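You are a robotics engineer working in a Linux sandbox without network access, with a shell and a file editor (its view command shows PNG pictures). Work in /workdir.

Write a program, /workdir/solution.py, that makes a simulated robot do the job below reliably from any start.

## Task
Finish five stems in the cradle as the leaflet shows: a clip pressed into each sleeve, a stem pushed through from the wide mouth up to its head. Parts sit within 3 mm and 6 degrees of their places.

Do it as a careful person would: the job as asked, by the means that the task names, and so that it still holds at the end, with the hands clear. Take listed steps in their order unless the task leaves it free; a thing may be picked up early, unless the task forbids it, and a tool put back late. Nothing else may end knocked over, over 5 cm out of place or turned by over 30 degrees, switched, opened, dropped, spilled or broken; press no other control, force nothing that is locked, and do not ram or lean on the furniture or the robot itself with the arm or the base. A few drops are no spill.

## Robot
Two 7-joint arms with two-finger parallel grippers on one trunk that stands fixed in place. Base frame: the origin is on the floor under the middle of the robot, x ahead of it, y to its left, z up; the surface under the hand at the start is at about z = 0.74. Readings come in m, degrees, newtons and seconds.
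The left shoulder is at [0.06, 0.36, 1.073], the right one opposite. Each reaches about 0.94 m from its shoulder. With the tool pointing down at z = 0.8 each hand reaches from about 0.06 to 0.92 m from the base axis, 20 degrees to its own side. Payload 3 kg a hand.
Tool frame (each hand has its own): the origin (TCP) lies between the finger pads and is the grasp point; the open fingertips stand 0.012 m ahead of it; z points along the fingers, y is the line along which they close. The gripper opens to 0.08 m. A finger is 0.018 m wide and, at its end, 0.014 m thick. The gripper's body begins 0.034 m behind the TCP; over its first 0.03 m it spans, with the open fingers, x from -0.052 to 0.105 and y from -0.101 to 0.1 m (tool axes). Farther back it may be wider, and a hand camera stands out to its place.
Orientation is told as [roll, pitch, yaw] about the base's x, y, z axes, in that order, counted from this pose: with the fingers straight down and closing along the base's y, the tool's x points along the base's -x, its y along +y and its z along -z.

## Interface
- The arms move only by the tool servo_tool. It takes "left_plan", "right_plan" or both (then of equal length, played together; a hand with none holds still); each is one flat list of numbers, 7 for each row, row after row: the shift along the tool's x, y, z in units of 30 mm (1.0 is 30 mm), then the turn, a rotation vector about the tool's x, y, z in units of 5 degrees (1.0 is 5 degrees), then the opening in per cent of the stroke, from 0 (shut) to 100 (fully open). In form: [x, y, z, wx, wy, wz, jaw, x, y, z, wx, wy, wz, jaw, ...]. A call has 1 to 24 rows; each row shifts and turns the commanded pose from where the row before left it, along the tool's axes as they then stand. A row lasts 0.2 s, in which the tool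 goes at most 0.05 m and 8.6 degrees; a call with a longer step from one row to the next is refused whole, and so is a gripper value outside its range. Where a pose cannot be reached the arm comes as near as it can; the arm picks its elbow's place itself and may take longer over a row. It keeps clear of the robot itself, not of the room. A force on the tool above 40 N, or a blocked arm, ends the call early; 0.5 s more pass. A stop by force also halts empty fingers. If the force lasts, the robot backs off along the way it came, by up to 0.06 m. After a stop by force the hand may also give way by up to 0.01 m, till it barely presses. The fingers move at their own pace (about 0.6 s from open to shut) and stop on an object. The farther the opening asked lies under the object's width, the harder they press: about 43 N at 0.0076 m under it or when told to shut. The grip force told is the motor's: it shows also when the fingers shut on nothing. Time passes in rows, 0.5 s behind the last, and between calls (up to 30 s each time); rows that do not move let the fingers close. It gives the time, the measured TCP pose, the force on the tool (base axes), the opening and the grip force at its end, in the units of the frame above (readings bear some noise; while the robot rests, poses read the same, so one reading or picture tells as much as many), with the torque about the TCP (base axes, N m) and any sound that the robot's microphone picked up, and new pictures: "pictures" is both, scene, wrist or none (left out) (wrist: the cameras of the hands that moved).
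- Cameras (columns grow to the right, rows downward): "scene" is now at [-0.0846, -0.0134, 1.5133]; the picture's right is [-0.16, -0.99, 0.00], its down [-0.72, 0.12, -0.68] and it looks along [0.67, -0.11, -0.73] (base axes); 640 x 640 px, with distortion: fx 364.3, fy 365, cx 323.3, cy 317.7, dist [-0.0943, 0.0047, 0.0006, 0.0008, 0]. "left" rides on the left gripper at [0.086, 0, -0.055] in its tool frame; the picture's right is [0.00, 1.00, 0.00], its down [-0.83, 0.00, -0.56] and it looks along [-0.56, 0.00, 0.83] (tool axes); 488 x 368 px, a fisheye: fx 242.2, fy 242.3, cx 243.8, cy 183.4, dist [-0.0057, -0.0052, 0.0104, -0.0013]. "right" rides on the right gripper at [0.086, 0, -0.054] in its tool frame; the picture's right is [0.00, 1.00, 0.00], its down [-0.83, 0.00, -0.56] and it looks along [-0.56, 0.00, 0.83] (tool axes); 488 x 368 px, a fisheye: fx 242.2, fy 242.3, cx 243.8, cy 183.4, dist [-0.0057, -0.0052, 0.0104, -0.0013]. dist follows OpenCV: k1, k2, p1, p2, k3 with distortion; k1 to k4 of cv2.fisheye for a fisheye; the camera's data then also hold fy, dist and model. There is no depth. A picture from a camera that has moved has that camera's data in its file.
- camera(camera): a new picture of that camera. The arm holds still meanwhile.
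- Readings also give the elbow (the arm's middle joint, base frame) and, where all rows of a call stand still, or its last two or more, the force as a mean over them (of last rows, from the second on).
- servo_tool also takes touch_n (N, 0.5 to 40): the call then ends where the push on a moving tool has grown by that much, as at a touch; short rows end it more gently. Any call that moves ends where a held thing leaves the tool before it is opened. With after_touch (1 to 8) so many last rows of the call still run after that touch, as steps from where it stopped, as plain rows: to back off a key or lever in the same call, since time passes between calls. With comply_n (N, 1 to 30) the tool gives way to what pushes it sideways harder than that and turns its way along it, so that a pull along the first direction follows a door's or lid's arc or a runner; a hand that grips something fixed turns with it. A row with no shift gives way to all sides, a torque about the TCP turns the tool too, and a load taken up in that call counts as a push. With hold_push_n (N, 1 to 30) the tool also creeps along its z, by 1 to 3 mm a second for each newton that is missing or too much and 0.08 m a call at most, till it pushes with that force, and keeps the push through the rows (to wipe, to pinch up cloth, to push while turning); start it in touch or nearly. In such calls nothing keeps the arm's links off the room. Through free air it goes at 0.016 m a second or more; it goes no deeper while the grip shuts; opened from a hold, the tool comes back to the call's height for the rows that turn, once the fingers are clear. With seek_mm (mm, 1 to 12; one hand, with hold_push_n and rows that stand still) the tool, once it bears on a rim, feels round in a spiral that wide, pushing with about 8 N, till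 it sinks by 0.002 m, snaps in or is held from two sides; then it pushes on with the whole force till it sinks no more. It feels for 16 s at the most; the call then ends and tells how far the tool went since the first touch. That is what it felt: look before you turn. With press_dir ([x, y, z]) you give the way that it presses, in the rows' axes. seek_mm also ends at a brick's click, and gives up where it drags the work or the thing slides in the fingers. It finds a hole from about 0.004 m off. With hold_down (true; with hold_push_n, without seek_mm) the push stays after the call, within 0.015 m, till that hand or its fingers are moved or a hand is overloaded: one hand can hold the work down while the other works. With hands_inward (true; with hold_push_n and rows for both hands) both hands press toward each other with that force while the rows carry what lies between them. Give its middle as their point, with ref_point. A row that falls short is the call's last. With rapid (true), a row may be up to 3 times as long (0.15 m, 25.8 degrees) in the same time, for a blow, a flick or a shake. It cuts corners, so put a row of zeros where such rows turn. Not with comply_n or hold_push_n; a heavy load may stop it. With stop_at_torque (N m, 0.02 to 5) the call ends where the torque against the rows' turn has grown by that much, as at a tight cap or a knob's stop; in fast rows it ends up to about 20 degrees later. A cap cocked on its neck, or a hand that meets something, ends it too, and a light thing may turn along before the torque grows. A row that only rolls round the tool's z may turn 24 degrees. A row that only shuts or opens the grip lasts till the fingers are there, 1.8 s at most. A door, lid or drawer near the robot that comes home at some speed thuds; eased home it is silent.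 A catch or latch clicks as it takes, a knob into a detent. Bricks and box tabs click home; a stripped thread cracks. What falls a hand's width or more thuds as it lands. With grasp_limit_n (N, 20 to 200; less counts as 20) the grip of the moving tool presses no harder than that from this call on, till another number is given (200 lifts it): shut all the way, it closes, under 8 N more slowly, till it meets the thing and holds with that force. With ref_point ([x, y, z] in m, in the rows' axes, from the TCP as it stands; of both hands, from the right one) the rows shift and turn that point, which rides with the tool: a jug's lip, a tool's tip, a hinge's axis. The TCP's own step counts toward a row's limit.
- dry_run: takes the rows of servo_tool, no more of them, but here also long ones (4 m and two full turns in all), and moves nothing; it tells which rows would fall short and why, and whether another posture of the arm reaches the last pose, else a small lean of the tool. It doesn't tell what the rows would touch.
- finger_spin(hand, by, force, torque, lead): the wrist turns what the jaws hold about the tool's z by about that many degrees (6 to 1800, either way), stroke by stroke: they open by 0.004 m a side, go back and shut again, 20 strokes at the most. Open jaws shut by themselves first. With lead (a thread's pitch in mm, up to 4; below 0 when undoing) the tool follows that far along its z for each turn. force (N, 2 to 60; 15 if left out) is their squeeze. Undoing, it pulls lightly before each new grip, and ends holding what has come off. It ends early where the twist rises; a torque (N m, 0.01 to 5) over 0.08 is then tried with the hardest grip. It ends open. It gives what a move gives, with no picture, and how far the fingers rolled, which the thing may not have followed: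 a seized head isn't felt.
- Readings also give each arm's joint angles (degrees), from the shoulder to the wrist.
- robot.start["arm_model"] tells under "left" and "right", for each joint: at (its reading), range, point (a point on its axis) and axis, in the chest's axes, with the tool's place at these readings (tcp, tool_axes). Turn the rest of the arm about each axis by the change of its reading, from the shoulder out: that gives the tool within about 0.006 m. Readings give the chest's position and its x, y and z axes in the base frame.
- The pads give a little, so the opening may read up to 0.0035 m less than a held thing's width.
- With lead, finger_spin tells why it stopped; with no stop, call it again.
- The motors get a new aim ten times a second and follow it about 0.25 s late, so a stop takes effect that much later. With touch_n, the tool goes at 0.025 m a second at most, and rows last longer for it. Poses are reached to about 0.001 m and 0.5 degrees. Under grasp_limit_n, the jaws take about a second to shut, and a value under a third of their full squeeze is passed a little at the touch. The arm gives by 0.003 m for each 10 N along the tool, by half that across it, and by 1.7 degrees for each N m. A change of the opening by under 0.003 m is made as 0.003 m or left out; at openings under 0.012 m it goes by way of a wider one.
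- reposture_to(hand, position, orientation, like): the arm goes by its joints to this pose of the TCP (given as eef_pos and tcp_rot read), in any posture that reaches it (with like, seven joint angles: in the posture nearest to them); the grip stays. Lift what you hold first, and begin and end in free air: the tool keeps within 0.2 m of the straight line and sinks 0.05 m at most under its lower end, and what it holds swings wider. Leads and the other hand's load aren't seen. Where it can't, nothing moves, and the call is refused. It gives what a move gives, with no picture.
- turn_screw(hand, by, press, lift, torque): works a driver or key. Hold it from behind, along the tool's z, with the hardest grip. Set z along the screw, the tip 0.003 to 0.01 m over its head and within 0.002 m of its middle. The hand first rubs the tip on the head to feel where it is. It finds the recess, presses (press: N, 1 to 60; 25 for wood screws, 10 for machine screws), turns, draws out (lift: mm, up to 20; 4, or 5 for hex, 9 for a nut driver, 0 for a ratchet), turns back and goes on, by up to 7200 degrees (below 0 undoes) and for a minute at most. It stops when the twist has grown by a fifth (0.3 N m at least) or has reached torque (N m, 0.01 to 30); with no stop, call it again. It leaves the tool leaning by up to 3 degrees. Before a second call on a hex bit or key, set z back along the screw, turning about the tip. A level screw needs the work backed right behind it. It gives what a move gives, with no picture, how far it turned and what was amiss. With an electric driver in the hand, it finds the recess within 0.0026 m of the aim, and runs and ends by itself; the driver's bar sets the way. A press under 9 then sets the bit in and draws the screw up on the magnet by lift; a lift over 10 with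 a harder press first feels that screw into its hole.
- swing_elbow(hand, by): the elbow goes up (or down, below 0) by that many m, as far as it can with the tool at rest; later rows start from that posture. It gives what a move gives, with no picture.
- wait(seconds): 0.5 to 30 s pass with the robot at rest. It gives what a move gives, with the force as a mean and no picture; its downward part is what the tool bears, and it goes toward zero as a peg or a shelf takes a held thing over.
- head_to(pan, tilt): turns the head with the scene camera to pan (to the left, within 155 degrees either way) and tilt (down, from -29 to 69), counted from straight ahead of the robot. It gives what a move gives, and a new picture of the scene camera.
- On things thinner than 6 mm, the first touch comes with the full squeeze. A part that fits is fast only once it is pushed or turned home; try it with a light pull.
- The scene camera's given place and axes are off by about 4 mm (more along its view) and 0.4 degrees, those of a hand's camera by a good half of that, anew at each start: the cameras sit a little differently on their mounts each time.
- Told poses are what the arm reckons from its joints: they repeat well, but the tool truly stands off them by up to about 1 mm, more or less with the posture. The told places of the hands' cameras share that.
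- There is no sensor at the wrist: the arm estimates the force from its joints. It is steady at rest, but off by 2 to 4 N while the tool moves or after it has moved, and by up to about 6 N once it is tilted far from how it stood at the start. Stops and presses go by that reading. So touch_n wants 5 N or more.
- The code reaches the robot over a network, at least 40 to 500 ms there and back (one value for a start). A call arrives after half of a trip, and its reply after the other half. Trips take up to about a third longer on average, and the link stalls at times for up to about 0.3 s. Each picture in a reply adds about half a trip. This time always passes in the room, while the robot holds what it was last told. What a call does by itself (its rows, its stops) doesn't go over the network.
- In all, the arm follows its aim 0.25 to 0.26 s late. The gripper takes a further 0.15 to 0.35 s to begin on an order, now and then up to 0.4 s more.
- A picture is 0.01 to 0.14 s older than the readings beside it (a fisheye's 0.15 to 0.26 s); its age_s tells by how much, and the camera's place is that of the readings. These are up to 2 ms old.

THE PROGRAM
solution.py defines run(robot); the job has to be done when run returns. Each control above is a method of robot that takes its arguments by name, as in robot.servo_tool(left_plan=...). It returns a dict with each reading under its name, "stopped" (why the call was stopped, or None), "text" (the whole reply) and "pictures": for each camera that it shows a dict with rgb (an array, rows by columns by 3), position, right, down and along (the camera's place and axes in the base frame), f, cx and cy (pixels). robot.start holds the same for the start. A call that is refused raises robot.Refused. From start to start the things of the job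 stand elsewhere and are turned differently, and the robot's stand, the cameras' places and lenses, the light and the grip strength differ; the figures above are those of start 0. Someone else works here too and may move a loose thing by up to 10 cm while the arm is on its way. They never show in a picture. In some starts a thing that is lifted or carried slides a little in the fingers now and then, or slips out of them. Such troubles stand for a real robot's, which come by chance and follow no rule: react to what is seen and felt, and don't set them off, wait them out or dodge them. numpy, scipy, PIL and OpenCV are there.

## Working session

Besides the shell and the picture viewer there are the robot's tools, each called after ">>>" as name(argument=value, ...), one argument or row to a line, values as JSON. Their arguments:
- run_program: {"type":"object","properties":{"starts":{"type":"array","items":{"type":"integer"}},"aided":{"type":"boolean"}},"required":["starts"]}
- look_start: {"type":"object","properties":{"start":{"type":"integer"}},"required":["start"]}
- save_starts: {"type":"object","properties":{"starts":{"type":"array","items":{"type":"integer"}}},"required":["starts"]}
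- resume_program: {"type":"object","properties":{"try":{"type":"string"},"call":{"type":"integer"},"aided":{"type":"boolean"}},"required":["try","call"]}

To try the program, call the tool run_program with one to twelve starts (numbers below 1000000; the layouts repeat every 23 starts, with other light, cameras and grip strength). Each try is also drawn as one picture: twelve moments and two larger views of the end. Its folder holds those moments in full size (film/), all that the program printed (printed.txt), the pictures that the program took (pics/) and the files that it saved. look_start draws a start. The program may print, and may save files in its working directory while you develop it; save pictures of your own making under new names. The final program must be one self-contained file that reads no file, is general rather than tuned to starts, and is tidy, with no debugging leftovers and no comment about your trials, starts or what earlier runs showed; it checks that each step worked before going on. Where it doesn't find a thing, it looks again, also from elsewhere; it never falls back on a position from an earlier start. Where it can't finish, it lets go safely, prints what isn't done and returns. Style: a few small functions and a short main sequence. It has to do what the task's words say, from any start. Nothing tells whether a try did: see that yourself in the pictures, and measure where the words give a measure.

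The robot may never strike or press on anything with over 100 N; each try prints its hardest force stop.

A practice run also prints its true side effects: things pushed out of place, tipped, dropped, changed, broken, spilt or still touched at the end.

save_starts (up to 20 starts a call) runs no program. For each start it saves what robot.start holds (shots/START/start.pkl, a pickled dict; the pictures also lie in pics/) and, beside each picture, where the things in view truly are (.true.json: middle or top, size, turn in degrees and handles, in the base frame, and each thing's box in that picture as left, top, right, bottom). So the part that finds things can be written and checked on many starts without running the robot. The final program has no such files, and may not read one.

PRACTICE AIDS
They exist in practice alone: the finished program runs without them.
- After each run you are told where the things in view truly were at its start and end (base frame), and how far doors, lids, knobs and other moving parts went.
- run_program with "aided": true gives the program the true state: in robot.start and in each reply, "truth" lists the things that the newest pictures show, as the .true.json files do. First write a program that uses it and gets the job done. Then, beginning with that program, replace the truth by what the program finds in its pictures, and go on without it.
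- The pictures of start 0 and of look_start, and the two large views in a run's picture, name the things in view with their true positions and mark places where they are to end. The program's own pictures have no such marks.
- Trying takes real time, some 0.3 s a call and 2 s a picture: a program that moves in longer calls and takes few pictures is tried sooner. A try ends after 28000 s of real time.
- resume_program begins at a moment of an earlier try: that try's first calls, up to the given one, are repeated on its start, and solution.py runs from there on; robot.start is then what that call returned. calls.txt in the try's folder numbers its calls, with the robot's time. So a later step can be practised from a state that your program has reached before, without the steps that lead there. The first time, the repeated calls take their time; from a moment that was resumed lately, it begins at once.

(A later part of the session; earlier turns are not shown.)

```bash
cd /workdir && cat src/c_find.py
```

```text
# ---------------------------------------------------------------- finding things

def level(xs, ys, z):
    return np.stack(np.broadcast_arrays(xs[:, None], ys[None, :], z), axis=-1).astype(float)


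def from_above(view, image, places):
    """The image's values at these places, and which of them the camera sees steeply enough."""
    pixels = view.project(places)
    steep = apart(places, view.place) < 1.3 * (view.place[2] - places[..., 2])
    return sample(image, pixels), (sample(view.free, pixels) > 0) & steep


def around(view, z):
    return level(*[np.arange(middle - 240, middle + 240, 2.0) for middle in view.place[:2]], z)


def shifted(image, by):
    return cv2.warpAffine(image, np.float32([[1, 0, -by[1]], [0, 1, -by[0]]]), image.shape[::-1],
                          borderMode=cv2.BORDER_REPLICATE)


def peaks(strength, valid, spacing, least):
    found = np.argwhere((strength == maximum_filter(strength, spacing)) & (strength > least) & valid)
    return sorted(map(tuple, found), key=lambda cell: -strength[cell])


def dark_lines(image, length, flank, step):
    """For each cell: how much darker than both its flanks a line through it is, and its direction."""
    yaws, answers = np.arange(0, 180, step), []
    for yaw in yaws:
        kernel = np.zeros((length + 1, length + 1), np.uint8)
        ends = [(8 * length * (1 + side * heading(yaw)[1::-1])).astype(int).tolist() for side in (1, -1)]
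        cv2.line(kernel, *ends, 255, 1, cv2.LINE_AA, 4)
        line = cv2.filter2D(image, -1, kernel / kernel.sum())
        answers.append(np.minimum(*[shifted(line, heading(yaw + side) * flank) for side in (90, -90)]) - line)
    return np.max(answers, axis=0), yaws[np.argmax(answers, axis=0)]


def dark_spots(image, radius):
    """For each cell: how much darker it is than most of a ring round it."""
    ring = np.sort([shifted(image, heading(yaw) * radius) for yaw in np.arange(0, 360, 22.5)], axis=0)
    return ring[2] - image


def share_of_views(views, warmth):
    """The cells of the table's map that most views show to be cooler in colour than this."""
    cool, seen = 0, 0
    for view in views:
        image, valid = from_above(view, view.warmth, level(MAP_X, MAP_Y, TABLE + 4))
        cool, seen = cool + (valid & (image < warmth)), seen + valid
    return cv2.morphologyEx(np.uint8(cool > 0.4 * seen), cv2.MORPH_CLOSE, np.ones((7, 7)))


def spot_cradle(views):
    """The cradle's rough place, from the broad blue strip between its seats and its rest bar."""
    blue = cv2.morphologyEx(share_of_views(views, -0.2), cv2.MORPH_OPEN, np.ones((25, 25)))
    for contour in cv2.findContours(blue, cv2.RETR_EXTERNAL, cv2.CHAIN_APPROX_NONE)[0]:
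        (column, row), sides, angle = cv2.minAreaRect(contour)
        if 200 < max(sides) < 260 and 48 < min(sides) < 120:
            strip = Thing('cradle', np.array([MAP_X[0] + row, MAP_Y[0] + column, TABLE]), (45 - angle) % 90 - 45)
            return replace(strip, p=strip.at([0, -np.mean(STRIP), 0]))
    return None


def fit_cradle(view, cradle):
    """Fits the edges of the blue strip; the camera has to be above the strip."""
    for reach in ([10, 12, 3], [2, 2, 1]):
        strip = cradle.at(grid((-116, 116), STRIP, [8]))
        cradle = view.slide(view.warmth, cradle, *view.outline([strip], 3.0), reach)
    return cradle


def block_shift(view, cradle):
    """How far along the seats this picture shows their block to be from where the cradle is thought to stand."""
    points, normals = view.outline([cradle.at(grid((-113, 113), (-37.6, 38.9), [27]))], 1.0)
    x, y, _ = cradle.local(points).T
    near, across = (abs(x - cradle.local(view.place)[0]) < 80) & (abs(x) < 112), heading(cradle.yaw + 90)
    image = np.abs(view.warmth - 0.1) - 0.7 * view.colour.min(axis=2)
    (shift, _), score = view.align(image, points[near], normals[near], [across, np.outer(np.sign(y[near]), across)], [4, 1])
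    return across * shift * (score > 0.15)


def fit_stem(view, stem, reach, sleeve=None):
    """Fits a stem's outline, save what a sleeve hides; the head's edges are taken closer together, so that they count."""
    points, normals = view.outline([stem.at(solid) for solid in SHAPES['stem']], 0.7)
    keep = (stem.local(points)[:, 0] < 27) | (np.arange(len(points)) % 6 == 0)
    if sleeve:
        keep &= np.abs(sleeve.local(points)[:, 0] - 2) > 38
    return view.slide(view.unlike_stem, stem, points[keep], normals[keep], reach)


def paler(view, stem):
    """Whether what was fitted is of a stem's pale yellow, which the wooden rails of the rest are not."""
    red, green, _ = np.median(sample(view.colour, view.project(stem.at(level(np.arange(30, 150, 4), np.array([-12, 0, 12]), 0)))), axis=0).T
    return (green - red)[1] - (green - red)[::2].min() > 0.17


def fit_tip(view, shaft):
    """The white tip that is hinged to the end of a shaft."""
    hinge, tips = Thing('tip', shaft.at([63, 0, 0]), shaft.yaw), []
    for bend in range(-72, 73, 12):
        solids = [replace(hinge, yaw=hinge.yaw + bend).at(solid) for solid in SHAPES['tip']]
        tip = view.slide(view.warmth - view.colour[..., 2], hinge, *view.outline(solids, 1.0), [12, 0, 8])
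        tips.append(replace(tip, yaw=tip.yaw + bend))
    return max(tips, key=score_of)


def find_stems(view, least=0.52):
    """The stems that lie on the table or on their rest; a stem's origin is the back of its head."""
    places = around(view, REST_HEIGHT)
    dim, valid = from_above(view, blur(view.unlike_stem, 1.0), places)
    yellow = np.abs(from_above(view, blur(view.warmth, 1.0), places)[0] - 0.42) < 0.28
    strength, yaws = dark_lines(np.where(valid, dim, np.median(dim)), 70, 4, 2.5)
    stems = []
    for cell in peaks(strength, valid & yellow, 9, 0.35):
        if not any(covers(stem, places[cell]) for stem in stems):
            line = view.fit(Thing('shaft', places[cell], yaws[cell]), [0, 3, 3], view.unlike_stem)
            ways = [Thing('stem', line.at([-105 * side, 0, 0]), line.yaw + 90 - 90 * side) for side in (1, -1)]
            stem = fit_stem(view, max((fit_stem(view, way, [70, 0, 0]) for way in ways), key=score_of), [3, 2, 1])
            if stem.score > least and view.shows(stem.at(grid((-5, 20, 60), [0], [0]))).all() and paler(view, stem):
                stems.append(stem)
    return stems


def roll_of(view, stem):
    """By how many eighths of a turn a stem is rolled to its left, from where the dark slot in its head shows."""
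    facing = round((90 - bearing(stem.local(view.place)[1:])) / 45)
    contrasts = {facing + 2: 0.15}
    for eighths in (facing - 1, facing, facing + 1):
        face = level(np.arange(1, 10), np.array([-3.75, -1, 0, 1, 3.75]), 3.5) @ turn('x', -45 * eighths).T
        dark = sample(view.unlike_stem, view.project(stem.at(face))).mean(axis=0)
        contrasts[eighths] = dark[1:-1].mean() - max(dark[0], dark[-1])
    return max(contrasts, key=contrasts.get) % 4


def find_bar(view):
    """The white bar that may lie among the parts."""
    places = around(view, TABLE + 4)
    image, valid = from_above(view, view.warmth, places)
    strength, yaws = dark_lines(blur(image, 3.0), 80, 13, 6)
    bars = [view.fit(Thing('bar', places[cell] * [1, 1, 0] + TABLE * UP, yaws[cell]), [14, 6, 4], view.warmth)
            for cell in peaks(strength, valid & (np.abs(image - 0.1) < 0.3), 31, 0.25)]
    return [bar for bar in bars if bar.score > 0.3 and view.shows(bar.at(grid((-80, 80), [0], [0]))).all()]


def read_clip(view, seen, yaw):
    """Fits a clip in a close picture. Face up, it shows a dark recess away from its roller's end."""
    flat, upright = [max((view.fit(Thing(kind, seen.p + rise * UP, yaw + spin), [2, 2, 15]) for spin in range(-75, 90, 30)),
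                         key=score_of) for kind, rise in (('clip', 0), ('clip on its side', 1.3))]
    behind, ahead, rails = [np.median(sample(view.light, view.project(flat.at(grid(xs, ys, [2]))))) for xs, ys in (
        ((-3, -2.5, -2, -1.5), (-1.2, 0, 1.2)), ((1.5, 2, 2.5, 3), (-1.2, 0, 1.2)), (range(-3, 4), (-2.9, 2.9)))]
    if abs(np.median(sample(view.warmth, view.project(flat.at(grid(range(-4, 5), (-2, 0, 2), [2]))))) - 0.1) > 0.27:
        return replace(flat, score=0)
    if min(rails - min(ahead, behind), abs(ahead - behind)) > 0.15:
        return flat if behind < ahead else replace(flat, yaw=wrap(flat.yaw + 180))
    return max(replace(flat, kind='clip face down'), upright, key=score_of)


def covers(part, p):
    corners = np.vstack(SHAPES[part.kind])[:, :2]
    return ((corners.min(axis=0) - 5 < part.local(p)[:2]) & (part.local(p)[:2] < corners.max(axis=0) + 5)).all()


def score_of(thing):
    return thing.score


def cell_of(points):
    return (np.clip(points[..., 0] - MAP_X[0] + 0.5, 0, len(MAP_X) - 1).astype(int),
            np.clip(points[..., 1] - MAP_Y[0] + 0.5, 0, len(MAP_Y) - 1).astype(int))


def paint(heights, corners):
    """Raises a height map to the top of a convex solid."""
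    hull = cv2.convexHull(np.int32(cell_of(corners)[::-1]).T.copy())
    mask = cv2.fillConvexPoly(np.zeros(heights.shape, np.uint8), hull, 1)
    heights[mask > 0] = np.maximum(heights[mask > 0], corners[:, 2].max())


class Bench:
    """What is known of the table: the cradle and its stations, the leaflet behind it and the loose things."""

    def __init__(self):
        self.cradle, self.stations, self.things = None, [], []
        self.fixed = np.full((len(MAP_X), len(MAP_Y)), TABLE, np.float32)
        self.leaflet = self.fixed + np.float32(60 + 1.75 * np.maximum(MAP_X - 900, 0))[:, None]
        self.in_the_way = self.fixed.copy()

    def furnish(self, cradle, views):
        """Maps the cradle, the rest under the stems, and the leaflet."""
        self.cradle, stems = cradle, self.loose('stem')
        self.stations = [Station(Thing('sleeve', cradle.at([x, 0, SEAT_HEIGHT - TABLE]), cradle.yaw + 90)) for x in (90, 45, 0, -45, -90)]
        for xs, ys, top in CRADLE_BLOCKS:
            paint(self.fixed, cradle.at(grid(xs, ys, [top])))
        if stems:
            middle = Thing('rest', np.median([stem.p for stem in stems], axis=0), np.median([stem.yaw for stem in stems]))
            paint(self.fixed, middle.at(grid((55, 175), (-95, 95), [-3])))
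        self.in_the_way = maximum_filter(np.where(self.fixed > TABLE + 8, self.fixed + 10, 0), 3)
        pale = share_of_views(views, 0.36) * (maximum_filter(self.fixed, 15) == TABLE)
        pale[MAP_X < cradle.p[0] + 90] = 0
        behind = np.maximum.accumulate(cv2.morphologyEx(pale, cv2.MORPH_OPEN, np.ones((31, 61))), axis=0)
        behind[MAP_X > cradle.p[0] + 200] = 1
        self.leaflet = np.float32(TABLE + 1.75 * np.cumsum(maximum_filter(behind, (9, 21)), axis=0))

    def seated(self):
        return [part for station in self.stations for part in station.parts()]

    def seat_in(self, view, station):
        """A station's seat, where this picture shows it."""
        return replace(station.seat, p=station.seat.p + block_shift(view, self.cradle))

    def sleeve_in(self, view, station, play):
        """The sleeve that the picture shows lying the right way round between the lips of a seat, if any."""
        seat = self.seat_in(view, station)
        sleeve, reversed_ = [view.fit(replace(seat, yaw=seat.yaw + flip), [6, 5, 6]) for flip in (0, 180)]
        off = np.abs(np.r_[seat.local(sleeve.p)[:2], wrap(sleeve.yaw - seat.yaw)])
        return sleeve if sleeve.score > max(0.4, reversed_.score) and (off < [play, 3, 4]).all() else None

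    def floor(self, points):
        return self.fixed[cell_of(points)]

    def open_to(self, view, points):
        """Which points are on the table, and not hidden by the cradle or what is seated in it."""
        rays = [points + (view.place - points) * rise / (view.place[2] - points[..., 2:]) for rise in (0, 10, 20, 30)]
        x, y = np.moveaxis(self.cradle.local(points)[..., :2], -1, 0)
        return (np.all([self.in_the_way[cell_of(ray)] < ray[..., 2] for ray in rays], axis=0)
                & (self.leaflet[cell_of(points)] == TABLE) & (x > -247) & (y > -420) & (y < 480))

    def resting(self, view, kind, p, yaw):
        """The part that is seen in the direction of p, lying on the table or on the cradle's plate."""
        z = min(self.floor(p), TABLE + 8) - SHAPES[kind][0][:, 2].min() if p[2] < SEAT_HEIGHT else p[2]
        return Thing(kind, view.place + (p - view.place) * (view.place[2] - z) / (view.place[2] - p[2]), yaw)

    def darkness(self, view, z):
        """The picture laid out on the table's level or the seats': places, their light and tint, and which count."""
        places = around(view, z)
        image, valid = from_above(view, blur(view.unblack, 1.0), places)
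        tint = 1.5 * np.maximum(np.abs(from_above(view, blur(view.warmth, 1.0), places)[0] - 0.1) - 0.2, 0)
        there = self.open_to(view, places) if z < SEAT_HEIGHT else self.floor(places) > TABLE + 28
        return places, image, tint, minimum_filter(valid, 5) & there

    def dark_parts(self, view):
        """The loose sleeves and clips that a picture from above shows."""
        seated, found = self.seated(), []
        for z in (SEAT_HEIGHT, TABLE + 5):
            places, image, tint, valid = self.darkness(view, z)
            strength, yaws = dark_lines(blur(image, 1.5), 30, 9, 10)
            for cell in peaks(strength - tint, valid, 15, 0.7):
                if not any(covers(other, places[cell]) for other in seated):
                    rough = view.fit(self.resting(view, 'sleeve', places[cell], yaws[cell]), [14, 5, 10])
                    sleeve = max((view.fit(replace(rough, yaw=rough.yaw + flip), [3, 2, 4]) for flip in (0, 180)), key=score_of)
                    if sleeve.score > 0.45 and not any(covers(other, sleeve.p) for other in found):
                        found.append(sleeve)
        strength = dark_spots(blur(image, 0.7), 5.5) - tint
        for cell in peaks(strength, valid, 7, 0.55):
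            clip = replace(self.resting(view, 'clip', places[cell], 0), score=strength[cell] / 2.5)
            if not any(covers(other, clip.p) for other in found):
                found.append(clip)
        return found

    def stems(self, view, least=0.52):
        """The loose stems that a picture from above shows."""
        return [stem for stem in find_stems(view, least)
                if (np.abs(self.cradle.local(stem.at([100, 0, 0]))[:2] - [0, 75]) > [130, 95]).any()]

    def loose(self, kind):
        return [thing for thing in self.things if thing.kind.startswith(kind)]

    def note(self, sightings):
        """Each sighting takes the place of what was thought to lie there."""
        for new in sorted(sightings, key=score_of):
            middle = new.at(np.vstack(SHAPES[new.kind]).mean(axis=0))
            self.things = [old for old in self.things if old.kind[:4] != new.kind[:4] or not covers(old, middle)] + [new]
        self.things = [thing for thing in self.things if thing.kind != 'clip'
                       or not any(covers(sleeve, thing.p) for sleeve in self.loose('sleeve'))]

    def heights(self, without=None):
        """The height of everything that a hand could run into."""
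        heights = np.maximum(self.fixed, self.leaflet)
        for thing in self.things + self.seated():
            for solid in SHAPES[thing.kind] * (thing is not without):
                paint(heights, thing.at(solid))
        return heights

    def free_spots(self, part):
        """Places on the table with room to set this part down and take it again."""
        spots = grid(np.arange(570, 780, 20), self.cradle.p[1] + np.arange(-120, 390, 20), [TABLE])
        room = distance_transform_edt(self.heights(part) == TABLE)[cell_of(spots)]
        spots, room = spots[room > 22 + SHAPES[part.kind][0].max()], room[room > 22 + SHAPES[part.kind][0].max()]
        effort = apart(spots, [600, 100, 0]) - 4 * np.minimum(room, 60)
        return spots[np.argsort(effort)] - SHAPES[part.kind][0][:, 2].min() * UP
```

```bash
cd /workdir && cat src/d_arms.py src/e_plan.py
```

```text
# ---------------------------------------------------------------- the arms

class Hand:
    """One arm. Rows are relative, so the commanded pose (aim, angles) is kept here."""

    def __init__(self, robot, name):
        self.robot, self.name = robot, name
        self.side = 1 if name == 'left' else -1
        self.shoulder = 1000 * np.add(robot.start['chest position'], robot.start['arm_model'][name]['point'][0])
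        self.snaps = 0
        self.read(robot.start)
        self.sync()
        self.jaw = self.gap
        place, axes = camera_pose(robot.start['pictures'][name])
        self.camera_place, self.camera_axes = self.axes.T @ (place - self.p), axes @ self.axes
        self.camera_offset = np.zeros(3)

    def read(self, reply):
        self.p = np.array(reply[self.name + '_eef_pos']) * 1000
        self.axes = turn('xyz', reply[self.name + '_tcp_rot']) @ FINGERS_DOWN
        self.gap = reply[self.name + '_finger_gap'] * 1000
        self.twist = reply[self.name + '_joint angles'][6]
        self.snaps += reply['text'].count('snap')

    def sync(self):
        self.aim, self.angles = self.p, angles_of(self.axes, bearing(self.p - self.shoulder) + self.side * self.twist)

    def reach(self, p, angles):
        """Whether the arm is long enough and its wrist turns far enough; and the yaw as the wrist counts it."""
        along = attitude(angles)[..., 2]
        to_wrist = p - 207 * along - self.shoulder
        span = np.hypot((to_wrist * along).sum(axis=-1), np.linalg.norm(np.cross(to_wrist, along), axis=-1) - 88)
        twist = wrap(self.side * (bearing(to_wrist) - np.asarray(angles)[..., 0]) - 45) + 45
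        return (span > 330) & (span < 715) & (np.abs(twist - 45) < 140), bearing(to_wrist) - self.side * twist

    def rows(self, way, step, swing):
        """Servo rows through a list of (place, angles), from the commanded pose on."""
        rows, p, angles = [], self.aim, self.angles
        for goal, goal_angles in way:
            count = int(np.ceil(max(np.linalg.norm(goal - p) / step, np.linalg.norm(goal_angles - angles) / swing, 1)))
            for next_p, next_angles in zip(np.linspace(p, goal, count + 1)[1:], np.linspace(angles, goal_angles, count + 1)[1:]):
                axes = attitude(angles)
                spin = Rotation.from_matrix(axes.T @ attitude(next_angles)).as_rotvec(degrees=True)
                rows.append(np.r_[axes.T @ (next_p - p) / 30, spin / 5, np.clip(self.jaw / 0.8, 0, 100)])
                p, angles = next_p, next_angles
        return rows

    def follow(self, way, jaw=None, step=45, swing=8, rest=0, **options):
        """Moves through the poses; False if the move was stopped."""
        self.jaw = self.jaw if jaw is None else jaw
        rows = self.rows(way + way[-1:] * rest, step, swing)
        for first in range(0, len(rows), 24):
            reply = self.robot.servo_tool(**{self.name + '_plan': np.ravel(rows[first:first + 24]).tolist()}, **options)
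            self.read(reply)
            if reply['stopped'] or 'out of reach' in reply['text']:
                self.sync()
                return False
        self.aim, self.angles = way[-1]
        return True

    def go(self, p, angles=None, **options):
        return self.follow([(p, self.angles if angles is None else angles)], **options)

    def rise(self, by, **options):
        return self.go(self.aim + by * UP, **options)

    def grip(self, jaw, **options):
        return self.go(self.aim, jaw=jaw, **options)

    def settle(self, p, within):
        """Moves to p nearby, and corrects the aim till the hand is measured to stand there."""
        if np.linalg.norm(p - self.p) > 2:
            self.go(p, rest=1)
        for _ in range(4):
            if np.abs(p - self.p).max() < within or not self.go(self.aim + 0.7 * (p - self.p), rest=1):
                break

    def lower(self, p):
        """Lowers the hand to p; False if it touched something on the way."""
        self.settle(np.r_[p[:2], self.p[2]], 0.9)
        for height in (p[2] + 9, p[2]):
            if self.p[2] > height + 1 and not self.rise(height - self.p[2], touch_n=6):
                return self.p[2] < p[2] + 2
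            self.settle(np.r_[p[:2], min(height, self.p[2] + 2)], 0.7)
        return True

    def press(self):
        """Presses down with a growing force till something snaps, and eases off again."""
        start, aim, snaps = self.p, self.aim, self.snaps
        down = 0.15 * heading(bearing(self.shoulder - start)) - UP
        for depth in (5, 3, 3, 3, 3):
            if self.snaps == snaps:
                self.go(self.aim + depth * down + (start - self.p) * [0.6, 0.6, 0], step=1.7)
        self.go(aim, step=5, rest=1)
        return self.snaps > snaps

    def let_go(self):
        self.grip(min(self.gap + 13, 80))
        self.rise(20, step=10)

    def holds(self):
        return self.jaw == 0 and self.gap > 3

    def look(self):
        self.go(self.aim, rest=1)
        return View(self.robot.camera(camera=self.name)['pictures'][self.name], self)


# ---------------------------------------------------------------- planning

def hand_model():
    """Points on the underside of the shut hand, and how far each moves with the opening."""
    across = np.linspace(-1, 1, 15)
    fingers = np.vstack([grid(xs, across * outer, [z]) for xs, outer, z in (
        ((-8.7, 0, 8.7), 14, 12), ((-8.7, 8.7), 14, 4), ((-8.7, 8.7), 15, -6), ((-8.7, 8.7), 28, -20))])
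    body = np.vstack([grid((-21, 0, 21), np.linspace(-100, 100, 23), [-33.5]), grid((-32, 32), across * 100, [-70]),
                      grid((-52, -36), (-16, 0, 16), (-39, -77)), grid((74, 90, 107), (-20, -7, 7, 20), (-46, -79)),
                      grid((-50, 50), (-30, 0, 30), (-105, -200))])
    spread = np.r_[np.resize(across / 2, len(fingers)), np.zeros(len(body))]
    return np.vstack([fingers, body]), np.outer(spread, [0, 1, 0])


HAND_POINTS, HAND_SPREAD = hand_model()


def hand_points(p, angles, opening):
    return p[..., None, :] + (HAND_POINTS + np.multiply.outer(opening, HAND_SPREAD)) @ np.swapaxes(attitude(angles), -1, -2)


def grasp_table(middle, angles, opening, cost, lies=0, square=False, depth=None):
    """Hand poses in a part's frame, with `middle` at a depth between the pads, or else at their lowest edge.

    `lies` is the hand's yaw to the part once the jaws have turned it; a square grasp holds it by its ends.
    """
    if depth is None:
        between = np.array([0, 0, 12]) + np.outer(np.sign(angles[:, 1]), [-8.7, 0, 0])
        middle = middle + np.outer(np.abs(np.sin(np.radians(angles[:, 2]))) * (opening / 2 + 14), UP)
    else:
        between = np.outer(depth, [0, 0, 1])
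    table = np.recarray(len(angles), [('tcp', float, 3), ('angles', float, 3), ('opening', float), ('cost', float),
                                      ('lies', float), ('square', bool)])
    table.tcp = middle - np.einsum('nij,nj->ni', attitude(angles), between)
    table.angles, table.opening, table.cost, table.lies, table.square = angles, opening, cost, lies, square
    return table


def patch_shift(lean, depth):
    """A leaning pad touches a part in a triangle: how far behind that its lowest corner is."""
    return np.sign(lean) * np.minimum(0.67 * depth / np.tan(np.radians(2 * np.abs(lean) + 1e-6)), 2 + depth / 2.2)


def sleeve_grasps():
    """By the ends, or across the barrel; an askew sleeve turns between the jaws."""
    leans = (0, 15, 25, 35, 45, -15)
    yaw, lean, x, z = grid((90, -90), leans, (0, -3, 3), (-3, 1.5)).T
    middle = heading(yaw) * patch_shift(lean, 8 - z)[:, None] + np.c_[x, 0 * x, z]
    ends = grasp_table(middle, np.c_[yaw, lean, 0 * yaw], 80.0, abs(lean - 27) / 20 + abs(x) / 2 + (z + 3) / 3,
                       yaw, (lean > 20) & (x == 0))
    lies, askew, lean, x = grid((0, 180), range(-45, 46, 15), leans, (-21, 26)).T
    middle = heading(lies + askew) * patch_shift(lean, 7)[:, None] + np.c_[x, 0 * x, 0 * x - 4.5]
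    sides = grasp_table(middle, np.c_[lies + askew, lean, 0 * lean], 28 + 0.7 * abs(askew),
                        2 + abs(askew) / 15 + abs(lean - 20) / 20, lies)
    return np.concatenate([ends, sides]).view(np.recarray)


def clip_grasps(kind):
    """Besides the square grasps: askew ones, ones by an edge, and ones in which a finger sweeps the clip along."""
    length, _, height = 2 * SHAPES[kind][0].max(axis=0)
    yaw, lean, roll, aside, sweep = grid(range(-180, 180, 15), (0, 10, 20, 25, 30, 35, 45, -15), (0, -4, 4),
                                         range(-2, 3), (0, -3, 3, -16, 16, -28, 28)).T
    lies = np.round(yaw / 90) * 90
    square = (abs(yaw) == 90) & (lean >= 20) & (roll == 0) & (aside == 0) & (sweep == 0)
    cost = abs(yaw - lies) / 20 + abs(sweep) / 8 + abs(aside) / 2 + abs(roll) / 2 + abs(lean - 22) / 30
    depth = height - np.where(square, 2.3, 1.0)
    shift = patch_shift(lean, depth) + aside * np.where(lean == 0, 4.2, 2)
    middle = heading(yaw) * shift[:, None] + heading(yaw + 90) * sweep[:, None] + np.outer(height / 2 - depth, UP)
    opening = length + 7 + abs(yaw - lies) / 20 + 2 * np.maximum(abs(sweep) - 1, 0)
    return grasp_table(middle, np.c_[yaw, lean, roll], opening, cost, lies, square)[(roll == 0) | (abs(sweep) < 4)]


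def presses():
    """Poses of the shut hand in which its lowest point is at the origin."""
    yaw, lean, roll, along = grid(range(-180, 180, 15), (0, 10, 20, 30, 40, -15), range(-16, 17, 8), (-1, 0, 1)).T
    middle = heading(yaw + 90) * (14 * np.sign(roll) + 10 * along)[:, None]
    cost = abs(roll) / 6 + abs(along) + abs(lean) / 20
    return grasp_table(middle, np.c_[yaw, lean, roll], 0.0, cost)[(roll == 0) | (along == 0)]


def tip_grasps(kind, lean, shift):
    """A clip that is taken by its ends at one lean and let go at the other falls on its next face."""
    yaw = np.array([90.0] if 'side' in kind else [90.0, -90.0])
    middle = heading(yaw) * shift + (0.6 + SHAPES[kind][0][:, 2].min()) * UP
    return grasp_table(middle, np.c_[yaw, 0 * yaw + lean, 0 * yaw], 19.0, 0, yaw)


def stem_grasps():
    """Grasps of the head; and the same rolled towards the robot, in which the arm reaches farther."""
    lean, roll, depth = grid((-26, -20, -14, -7, 0), range(0, -19, -2), (6.5, 8, 9.5)).T
    cost = abs(roll) / 8 + abs(lean + 17) / 20 + abs(depth - 7) / 3
    return [grasp_table(np.array([1.5, 0, 0]), np.c_[0 * lean, lean, rolled], 17.0, cost, depth=depth) for rolled in (0 * roll, roll)]


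def pushes():
    """Poses of the shut hand in which a fingertip's corner stands behind a stem's head, beside the cord."""
    yaw, lean = grid((90, 100, 110), (25, 35, 40, 45, 50)).T
    table = grasp_table(np.array([0, 1.5, 0]), np.c_[yaw, lean, 0 * yaw], 0.0, abs(lean - 40) / 15 + (yaw - 90) / 20, depth=12 + 0 * yaw)
    table.tcp -= attitude(table.angles) @ [8.7, -14, 0]
    return table


GRASPS = {kind: clip_grasps(kind) if 'clip' in kind else sleeve_grasps() for kind in SHAPES if kind[:4] in ('clip', 'slee')}
PRESSES, PUSHES, (STEM_GRASPS, STEM_HOLDS) = presses(), pushes(), stem_grasps()


def pose_on(part, grasp):
    return part.at(grasp.tcp), grasp.angles + [part.yaw, 0, 0]


@dataclass(eq=False)
class Move:
    """A way to bring a part to a goal: the hand, its grasp, and its poses at both ends."""
    cost: float
    hand: Hand
    grasp: np.record
    part: Thing
    goal: Thing
    start: tuple
    end: tuple

    def held(self):
        """The part, if it sits in the jaws as planned."""
        return replace(self.goal, p=self.hand.p + self.hand.axes @ attitude(self.end[1]).T @ (self.goal.p - self.end[0]))


def cost_of(move):
    return move.cost


class Room:
    """The free space above the table. After failures, doubt makes the choice among grasps vary."""

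    def __init__(self, heights, doubt=0):
        self.doubt = doubt
        margins = (1, 2, 4, 7, 12)
        grown = [maximum_filter(heights, 2 * margin + 1) for margin in margins]
        self.maps = [tops + (margin - 1) / 2 * (tops > TABLE + 20) for tops, margin in zip(grown, margins)]

    def leeway(self, points):
        """How many of the five ever wider margins round each set of points are free."""
        cells = cell_of(points)
        return sum((heights[cells] < points[..., 2]).all(axis=-1) for heights in self.maps)

    def cost(self, hand, p, angles, opening):
        """What the hand risks in each of the poses: infinite if it is blocked or out of reach."""
        cost = np.full(len(p), np.inf)
        near = np.flatnonzero(hand.reach(p, angles)[0])
        for some in np.array_split(near, len(near) // 1000 + 1) * (len(near) > 0):
            leeway = self.leeway(hand_points(p[some], angles[some], np.broadcast_to(opening, len(p))[some]))
            cost[some] = np.array([np.inf, 6, 3, 1.2, 0.4, 0])[leeway]
        return cost

    def cheapest(self, hands, part, *stages):
        """The best move of a part. Each stage is a table of grasps and the place where the hand takes them up."""
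        moves = []
        for hand in hands:
            cost = stages[0][0].cost + self.doubt * np.random.random(len(stages[0][0]))
            for grasps, place in stages:
                left = np.isfinite(cost)
                if left.any():
                    cost[left] += self.cost(hand, *pose_on(place, grasps[left]), grasps.opening[left])
            best = cost.argmin()
            start, end = [pose_on(place, grasps[best]) for grasps, place in (stages[0], stages[-1])]
            moves.append(Move(cost[best], hand, stages[0][0][best], part, stages[-1][1], start, end))
        return min(moves, key=cost_of)

    def straight(self, hands, part, goals):
        """The best move that finishes with a part: to a goal, the first ones rather, or else over on its next face."""
        if part.kind not in ('sleeve', 'clip'):
            move = self.cheapest(hands, part, (tip_grasps(part.kind, -22, -7), part), (tip_grasps(part.kind, 47, 6), part))
            return replace(move, goal=replace(part, kind='clip on its side', yaw=move.end[1][0] - 90))
        square = GRASPS[part.kind][GRASPS[part.kind].square]
        moves = [self.cheapest(hands, part, (square, part), (square, replace(goal, p=goal.p + 30 * UP))) for goal in goals]
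        moves = [replace(move, goal=goal, end=pose_on(goal, move.grasp)) for move, goal in zip(moves, goals)]
        return min(moves, key=lambda move: move.cost + goals.index(move.goal))

    def aside(self, hands, part, goals, spots):
        """The best move to a free spot from which the part can go straight on."""
        pick = self.cheapest(hands[:1], part, (GRASPS[part.kind], part))
        moves = []
        for spot, yaw in itertools.product(spots if pick.cost < np.inf else [], range(0, 360, 30)):
            p, angles = pose_on(Thing(part.kind, spot, yaw + pick.grasp.lies - pick.grasp.angles[0]), pick.grasp)
            risk = self.cost(pick.hand, p[None], angles[None], pick.grasp.opening)[0]
            if risk < 2:
                goal = Thing(part.kind, spot, yaw)
                onward = min(self.straight(hands, goal, goals).cost, 6)
                moves.append(replace(pick, cost=pick.cost + risk + onward, goal=goal, end=(p, angles)))
        return min(moves, key=cost_of, default=replace(pick, cost=np.inf))

    def drag(self, hands, part):
        """The best way to slide a clip under a fingertip to where it can be gripped."""
        top, plain = SHAPES[part.kind][0][:, 2].max() * UP, GRASPS[part.kind][GRASPS[part.kind].cost < 1.5]
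        moves = []
        for length, way in grid((20, 35, 50, 75, 100), range(0, 360, 15)):
            path = part.p + np.outer(np.linspace(0, length, 13), heading(way))
            floor = self.maps[1][cell_of(path)]
            goal = replace(part, p=np.r_[path[-1, :2], floor[-1]] + top)
            if floor[2:].max() < part.p[2]:
                onward = self.cheapest(hands, goal, (plain, goal)).cost + length / 30 + (part.p[2] - goal.p[2]) / 4
                if onward < min([9] + [move.cost for move in moves]):
                    move = self.cheapest(hands, part, *[(PRESSES, replace(part, p=p + top)) for p in path[::4]])
                    moves.append(replace(move, cost=move.cost + onward, goal=goal))
        return moves
```

```bash
cd /workdir && cat src/f_job.py src/g_steps.py
```

```text
# ---------------------------------------------------------------- moving about

CRUISE = TABLE + 62


class Unfinished(Exception):
    """A step of the job cannot be done."""


class Mishap(Exception):
    """A part was lost on the way, or would not go in."""


class Rig:
    """Both hands and the bench that they work on."""

    def __init__(self, robot):
        self.left, self.right = self.hands = [Hand(robot, 'left'), Hand(robot, 'right')]
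        self.bench = Bench()

    def other(self, hand):
        return self.left if hand is self.right else self.right

    def room(self, hand):
        """The free space for a hand. The other one is in its way only while it holds something."""
        heights, other = self.bench.heights(), self.other(hand)
        if other.holds():
            paint(heights, np.vstack(hand_points(other.p + grid((-50, 50), (-50, 50), [0]), other.angles, 40)))
        return Room(heights)

    def glide(self, hand, p, angles, **options):
        """Takes the hand up, over everything on the table and clear of the leaflet, to a pose at or above p."""
        room, way = self.room(hand), []
        angles = np.r_[hand.reach(p, angles)[1], angles[1:]]
        count = int(max(np.linalg.norm(p - hand.aim) / 38, np.linalg.norm(angles - hand.angles) / 7.8)) + 2
        for index, pose in enumerate(np.linspace(np.r_[hand.aim, hand.angles], np.r_[p, angles], count)):
            q, turned = pose[:3], pose[3:]
            q[2] += max(CRUISE - hand_points(q, turned, hand.jaw)[:, 2].min(), 0)
            inward = q + np.outer(np.arange(0, 200, 4) * (0 < index < count - 1), heading(bearing(hand.shoulder - q)))
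            way.append((inward[np.argmax(room.cost(hand, inward, np.tile(turned, (50, 1)), 80) < 1)], turned))
        return hand.follow(way[:1] + way, rest=1, **options)

    def park(self, hand):
        p = np.array([480.0, 540 * hand.side, 1020])
        if apart(hand.aim, p) > 50:
            twist = np.clip(hand.side * (bearing(p - hand.shoulder) - hand.angles[0]), -80, 170)
            self.glide(hand, p, np.array([bearing(p - hand.shoulder) - hand.side * twist, 0, 0]))

    def travel(self, hand, p, angles, **options):
        if not self.other(hand).holds():
            self.park(self.other(hand))
        return self.glide(hand, p, angles, **options)

    def carry(self, hand, p, angles):
        if not self.travel(hand, p, angles) or not hand.holds():
            raise Mishap

    def look_at(self, p, offsets, hands=None):
        """A picture of p, with the camera at one of the offsets from it: by choice, as far off as the first."""
        yaw, lean, index = grid(range(-180, 180, 15), range(0, 51, 10), range(len(offsets))).T
        angles, offsets = np.c_[yaw, lean, 0 * yaw], offsets[index.astype(int)]
        axes, distance = attitude(angles), np.linalg.norm(offsets, axis=1)
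        askew = np.degrees(np.arccos(np.clip((axes @ [0.31, 0, -0.95] * offsets).sum(axis=1) / distance, -1, 1)))
        options = []
        for hand in hands or self.hands:
            poses = p + offsets - axes @ hand.camera_place
            cost = (abs(distance - distance[0]) / 15 + np.where(askew < 24, askew / 25, np.inf)
                    + abs(hand.reach(poses, angles)[1] - hand.angles[0]) / 120 + apart(hand.aim, p) / 300)
            cost[askew < 24] += 2 * self.room(hand).cost(hand, poses[askew < 24], angles[askew < 24], 80)
            options.append((cost.min(), hand, poses[cost.argmin()], angles[cost.argmin()]))
        cost, hand, pose, angles = min(options, key=lambda option: option[0])
        if cost == np.inf or not self.travel(hand, pose, angles, jaw=80):
            return None
        if pose[2] < hand.aim[2]:
            hand.go(pose, touch_n=8)
        return hand.look()

    def look_down(self, p, heights, hands=None):
        return self.look_at(p, np.outer(heights, UP), hands)

    def sweep(self, shift, height):
        """Pictures of the whole work area."""
        stops = [(self.right, 625, -270), (self.right, 830, -270), (self.right, 830, -70), (self.right, 625, -70),
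                 (self.left, 625, 390), (self.left, 830, 390), (self.left, 830, 170), (self.left, 625, 170)]
        views = [self.look_down(np.array([x, y, TABLE]) + shift, [height, height + 40], [hand]) for hand, x, y in stops]
        return [view for view in views if view]

    def note_all(self, views):
        self.bench.note([thing for view in views
                         for thing in self.bench.dark_parts(view) + self.bench.stems(view) + find_bar(view)])

    def survey(self):
        """Calibrates the hand cameras, and finds the cradle and the parts."""
        views = self.sweep(np.zeros(3), 230)
        for hand in self.hands:
            hand.camera_offset = np.median([camera_offset(view)[0] for view in views if view.hand is hand], axis=0)
        views = [View(view.picture, view.hand) for view in views]
        cradle = spot_cradle(views) or spot_cradle(views + self.sweep(np.array([-40, 90, 0]), 280))
        if not cradle:
            raise Unfinished('the cradle was not found')
        view = self.look_down(cradle.at([0, np.mean(STRIP), 0]), [190, 230])
        self.bench.note([stem for view in views for stem in find_stems(view)])
        self.bench.furnish(fit_cradle(view, cradle), views)
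        self.note_all(views + [view])


# ---------------------------------------------------------------- sleeves and clips

def inspect(rig, part, hands=None):
    """Looks closely at a part. Gives it as it lies now (None if it is gone) and the hand that saw it."""
    bench, kind = rig.bench, part.kind.split()[0]
    for _ in range(3):
        view = rig.look_down(part.p, [80, 95, 110, 130, 160, 200] if kind == 'clip' else [160, 190, 230], hands)
        bench.things = [thing for thing in bench.things if thing is not part]
        near = [seen for seen in (bench.dark_parts(view) if view else []) if seen.kind == kind and apart(seen.p, part.p) < 45]
        if not near:
            break
        seen = min(near, key=lambda seen: apart(seen.p, part.p) - 30 * seen.score)
        moved = apart(seen.p, part.p)
        part = read_clip(view, seen, part.yaw) if kind == 'clip' else seen
        if part.score < 0.3:
            break
        bench.note([part])
        if moved < 12:
            return part, view.hand
    rig.note_all(filter(None, [rig.look_down(part.p, [230, 270])]))
    return None, None


def plan(rig, part, goals, hands, doubt):
    """The next move for a part: straight on if that is safe enough, else to a better place."""
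    room = Room(rig.bench.heights(part), doubt)
    move = room.straight(hands, part, goals)
    if move.cost < 4:
        return move
    spots = rig.bench.free_spots(part)[:60:6]
    moves = [room.aside(sorted(rig.hands, key=lambda other: other is not hand), part, goals, spots) for hand in hands]
    move = min(moves + [replace(move, cost=move.cost + 2)], key=cost_of)
    if part.kind != 'sleeve' and move.cost > 9 - doubt:
        return min([replace(move, cost=move.cost + 3 + doubt)] + room.drag(hands, part), key=cost_of)
    return move


def take(rig, move):
    """Grips the part and lifts it; True if the jaws hold it."""
    hand, (p, angles) = move.hand, move.start
    if not rig.travel(hand, p, angles, jaw=move.grasp.opening) or not hand.lower(p):
        return False
    hand.grip(0, grasp_limit_n=30)
    move.end[0][2] += hand.p[2] - p[2]
    hand.rise(25, step=10)
    if hand.holds():
        rig.bench.things.remove(move.part)
    return hand.holds()


def drag(rig, move):
    """Slides the part under the shut fingers' tip."""
    hand, (p, angles) = move.hand, move.start
    if rig.travel(hand, p, angles, jaw=0) and hand.lower(p):
        hand.rise(-3, step=1.5)
        hand.go(hand.aim + move.end[0] - p, step=4, rest=1)
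        rig.bench.things.remove(move.part)
        rig.bench.note([move.goal])
    hand.rise(20, step=10)


def set_down(rig, move):
    rig.carry(move.hand, *move.end)
    move.hand.lower(move.end[0])
    move.hand.let_go()
    rig.bench.note([move.goal])


def fetch(rig, kind, goals):
    """Gets a part into a hand that can set it in one of the goals, moving it about first if need be."""
    bench, doubt, part = rig.bench, 0, None
    for attempt in range(20):
        if not bench.loose(kind):
            rig.note_all(rig.sweep(np.array([45, 100, 0]) * (-1) ** attempt, 190))
            continue
        part, seer = inspect(rig, part if part in bench.things else max(bench.loose(kind), key=score_of))
        move = part and plan(rig, part, goals, rig.hands, doubt)
        if part and move.hand is not seer and move.cost < np.inf:
            part, seer = inspect(rig, part, [move.hand])
            move = part and plan(rig, part, goals, [seer], doubt)
        if not part:
            continue
        if move.cost < np.inf and move.grasp.opening == 0:
            drag(rig, move)
        elif move.cost == np.inf or not take(rig, move):
            doubt, part.score = doubt + 1, part.score / 2
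        elif move.goal in goals:
            return move
        else:
            set_down(rig, move)
        part = move.goal
    raise Unfinished(f'no {kind} could be taken')


def in_hand(view, move):
    """The held part as the picture shows it; the jaws have centred it, so it can only be off to their side."""
    held = replace(move.goal, p=move.goal.p + view.tcp - move.end[0])
    return view.fit(held, [0, 5, 0])


def seat_sleeve(rig, stations):
    """Sets a sleeve in one of these stations, and sees that it lies there properly."""
    seats = [station.seat for station in stations]
    move = fetch(rig, 'sleeve', seats)
    hand, station = move.hand, stations[seats.index(move.goal)]
    rig.carry(hand, *move.end)
    view = hand.look()
    hand.lower(view.tcp + rig.bench.seat_in(view, station).p - in_hand(view, move).p)
    hand.let_go()
    station.sleeve = rig.bench.sleeve_in(hand.look(), station, 1.6)
    if not station.sleeve:
        raise Mishap


def press_clip(rig, stations):
    """Presses a clip into the sleeve of one of these stations, till it is heard to snap in."""
    pockets = [pocket_of(station.sleeve) for station in stations]
    move = fetch(rig, 'clip', pockets)
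    hand, (p, angles), station = move.hand, move.end, stations[pockets.index(move.goal)]
    rig.carry(hand, p + heading(angles[0]) * (22 - 29 * np.tan(np.radians(53 - angles[1]))), angles)
    view = hand.look()
    pocket, held = pocket_of(view.fit(station.sleeve, [3, 3, 2])), in_hand(view, move)
    for target in pocket.at([(0, 0, 0), (0, -1, 0), (0, 1, 0), (1.3, 0, 0), (-1.3, 0, 0)]):
        hand.settle(view.tcp + target - held.p + 3 * UP, 0.45)
        hand.rise(-3, step=1.5)
        station.clip = hand.press()
        if station.clip:
            return hand.let_go()
        hand.rise(3)
    raise Mishap


def lay_down(rig, hand):
    """Lays the sleeve or clip that a hand holds on a free spot of the table."""
    spots = rig.bench.free_spots(Thing('sleeve' if hand.gap > 13 else 'clip', hand.p, 0)) + 16 * UP
    costs = rig.room(hand).cost(hand, spots, np.tile(hand.angles, (len(spots), 1)), 80)
    spot = spots[np.argmin(costs + np.arange(len(spots)) / 50)]
    if rig.travel(hand, spot, hand.angles):
        hand.lower(spot - 12 * UP)
    hand.let_go()


def check_sleeves(rig):
    """Looks over the cradle. A sleeve that a second, closer look does not show to lie properly counts as loose again."""
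    bench = rig.bench
    overview = rig.look_down(bench.stations[2].seat.p, [160, 190, 230])
    for station in bench.stations:
        if station.sleeve and not station.stem:
            seen = overview and bench.sleeve_in(overview, station, 2.4)
            if not seen and (close := rig.look_down(station.seat.p, [130, 160, 200])):
                station.sleeve = bench.sleeve_in(close, station, 2.4)
                rig.note_all([close])
    rig.note_all(filter(None, [overview]))


def recover(rig):
    """Lays down what a hand still holds, and looks round for what was laid down, lost or pushed aside."""
    hand = min(rig.hands, key=lambda hand: hand.p[2])
    if hand.holds():
        lay_down(rig, hand)
    rig.note_all(filter(None, [rig.look_down(np.r_[hand.p[:2], TABLE], [190, 230, 270])]))
    check_sleeves(rig)
```

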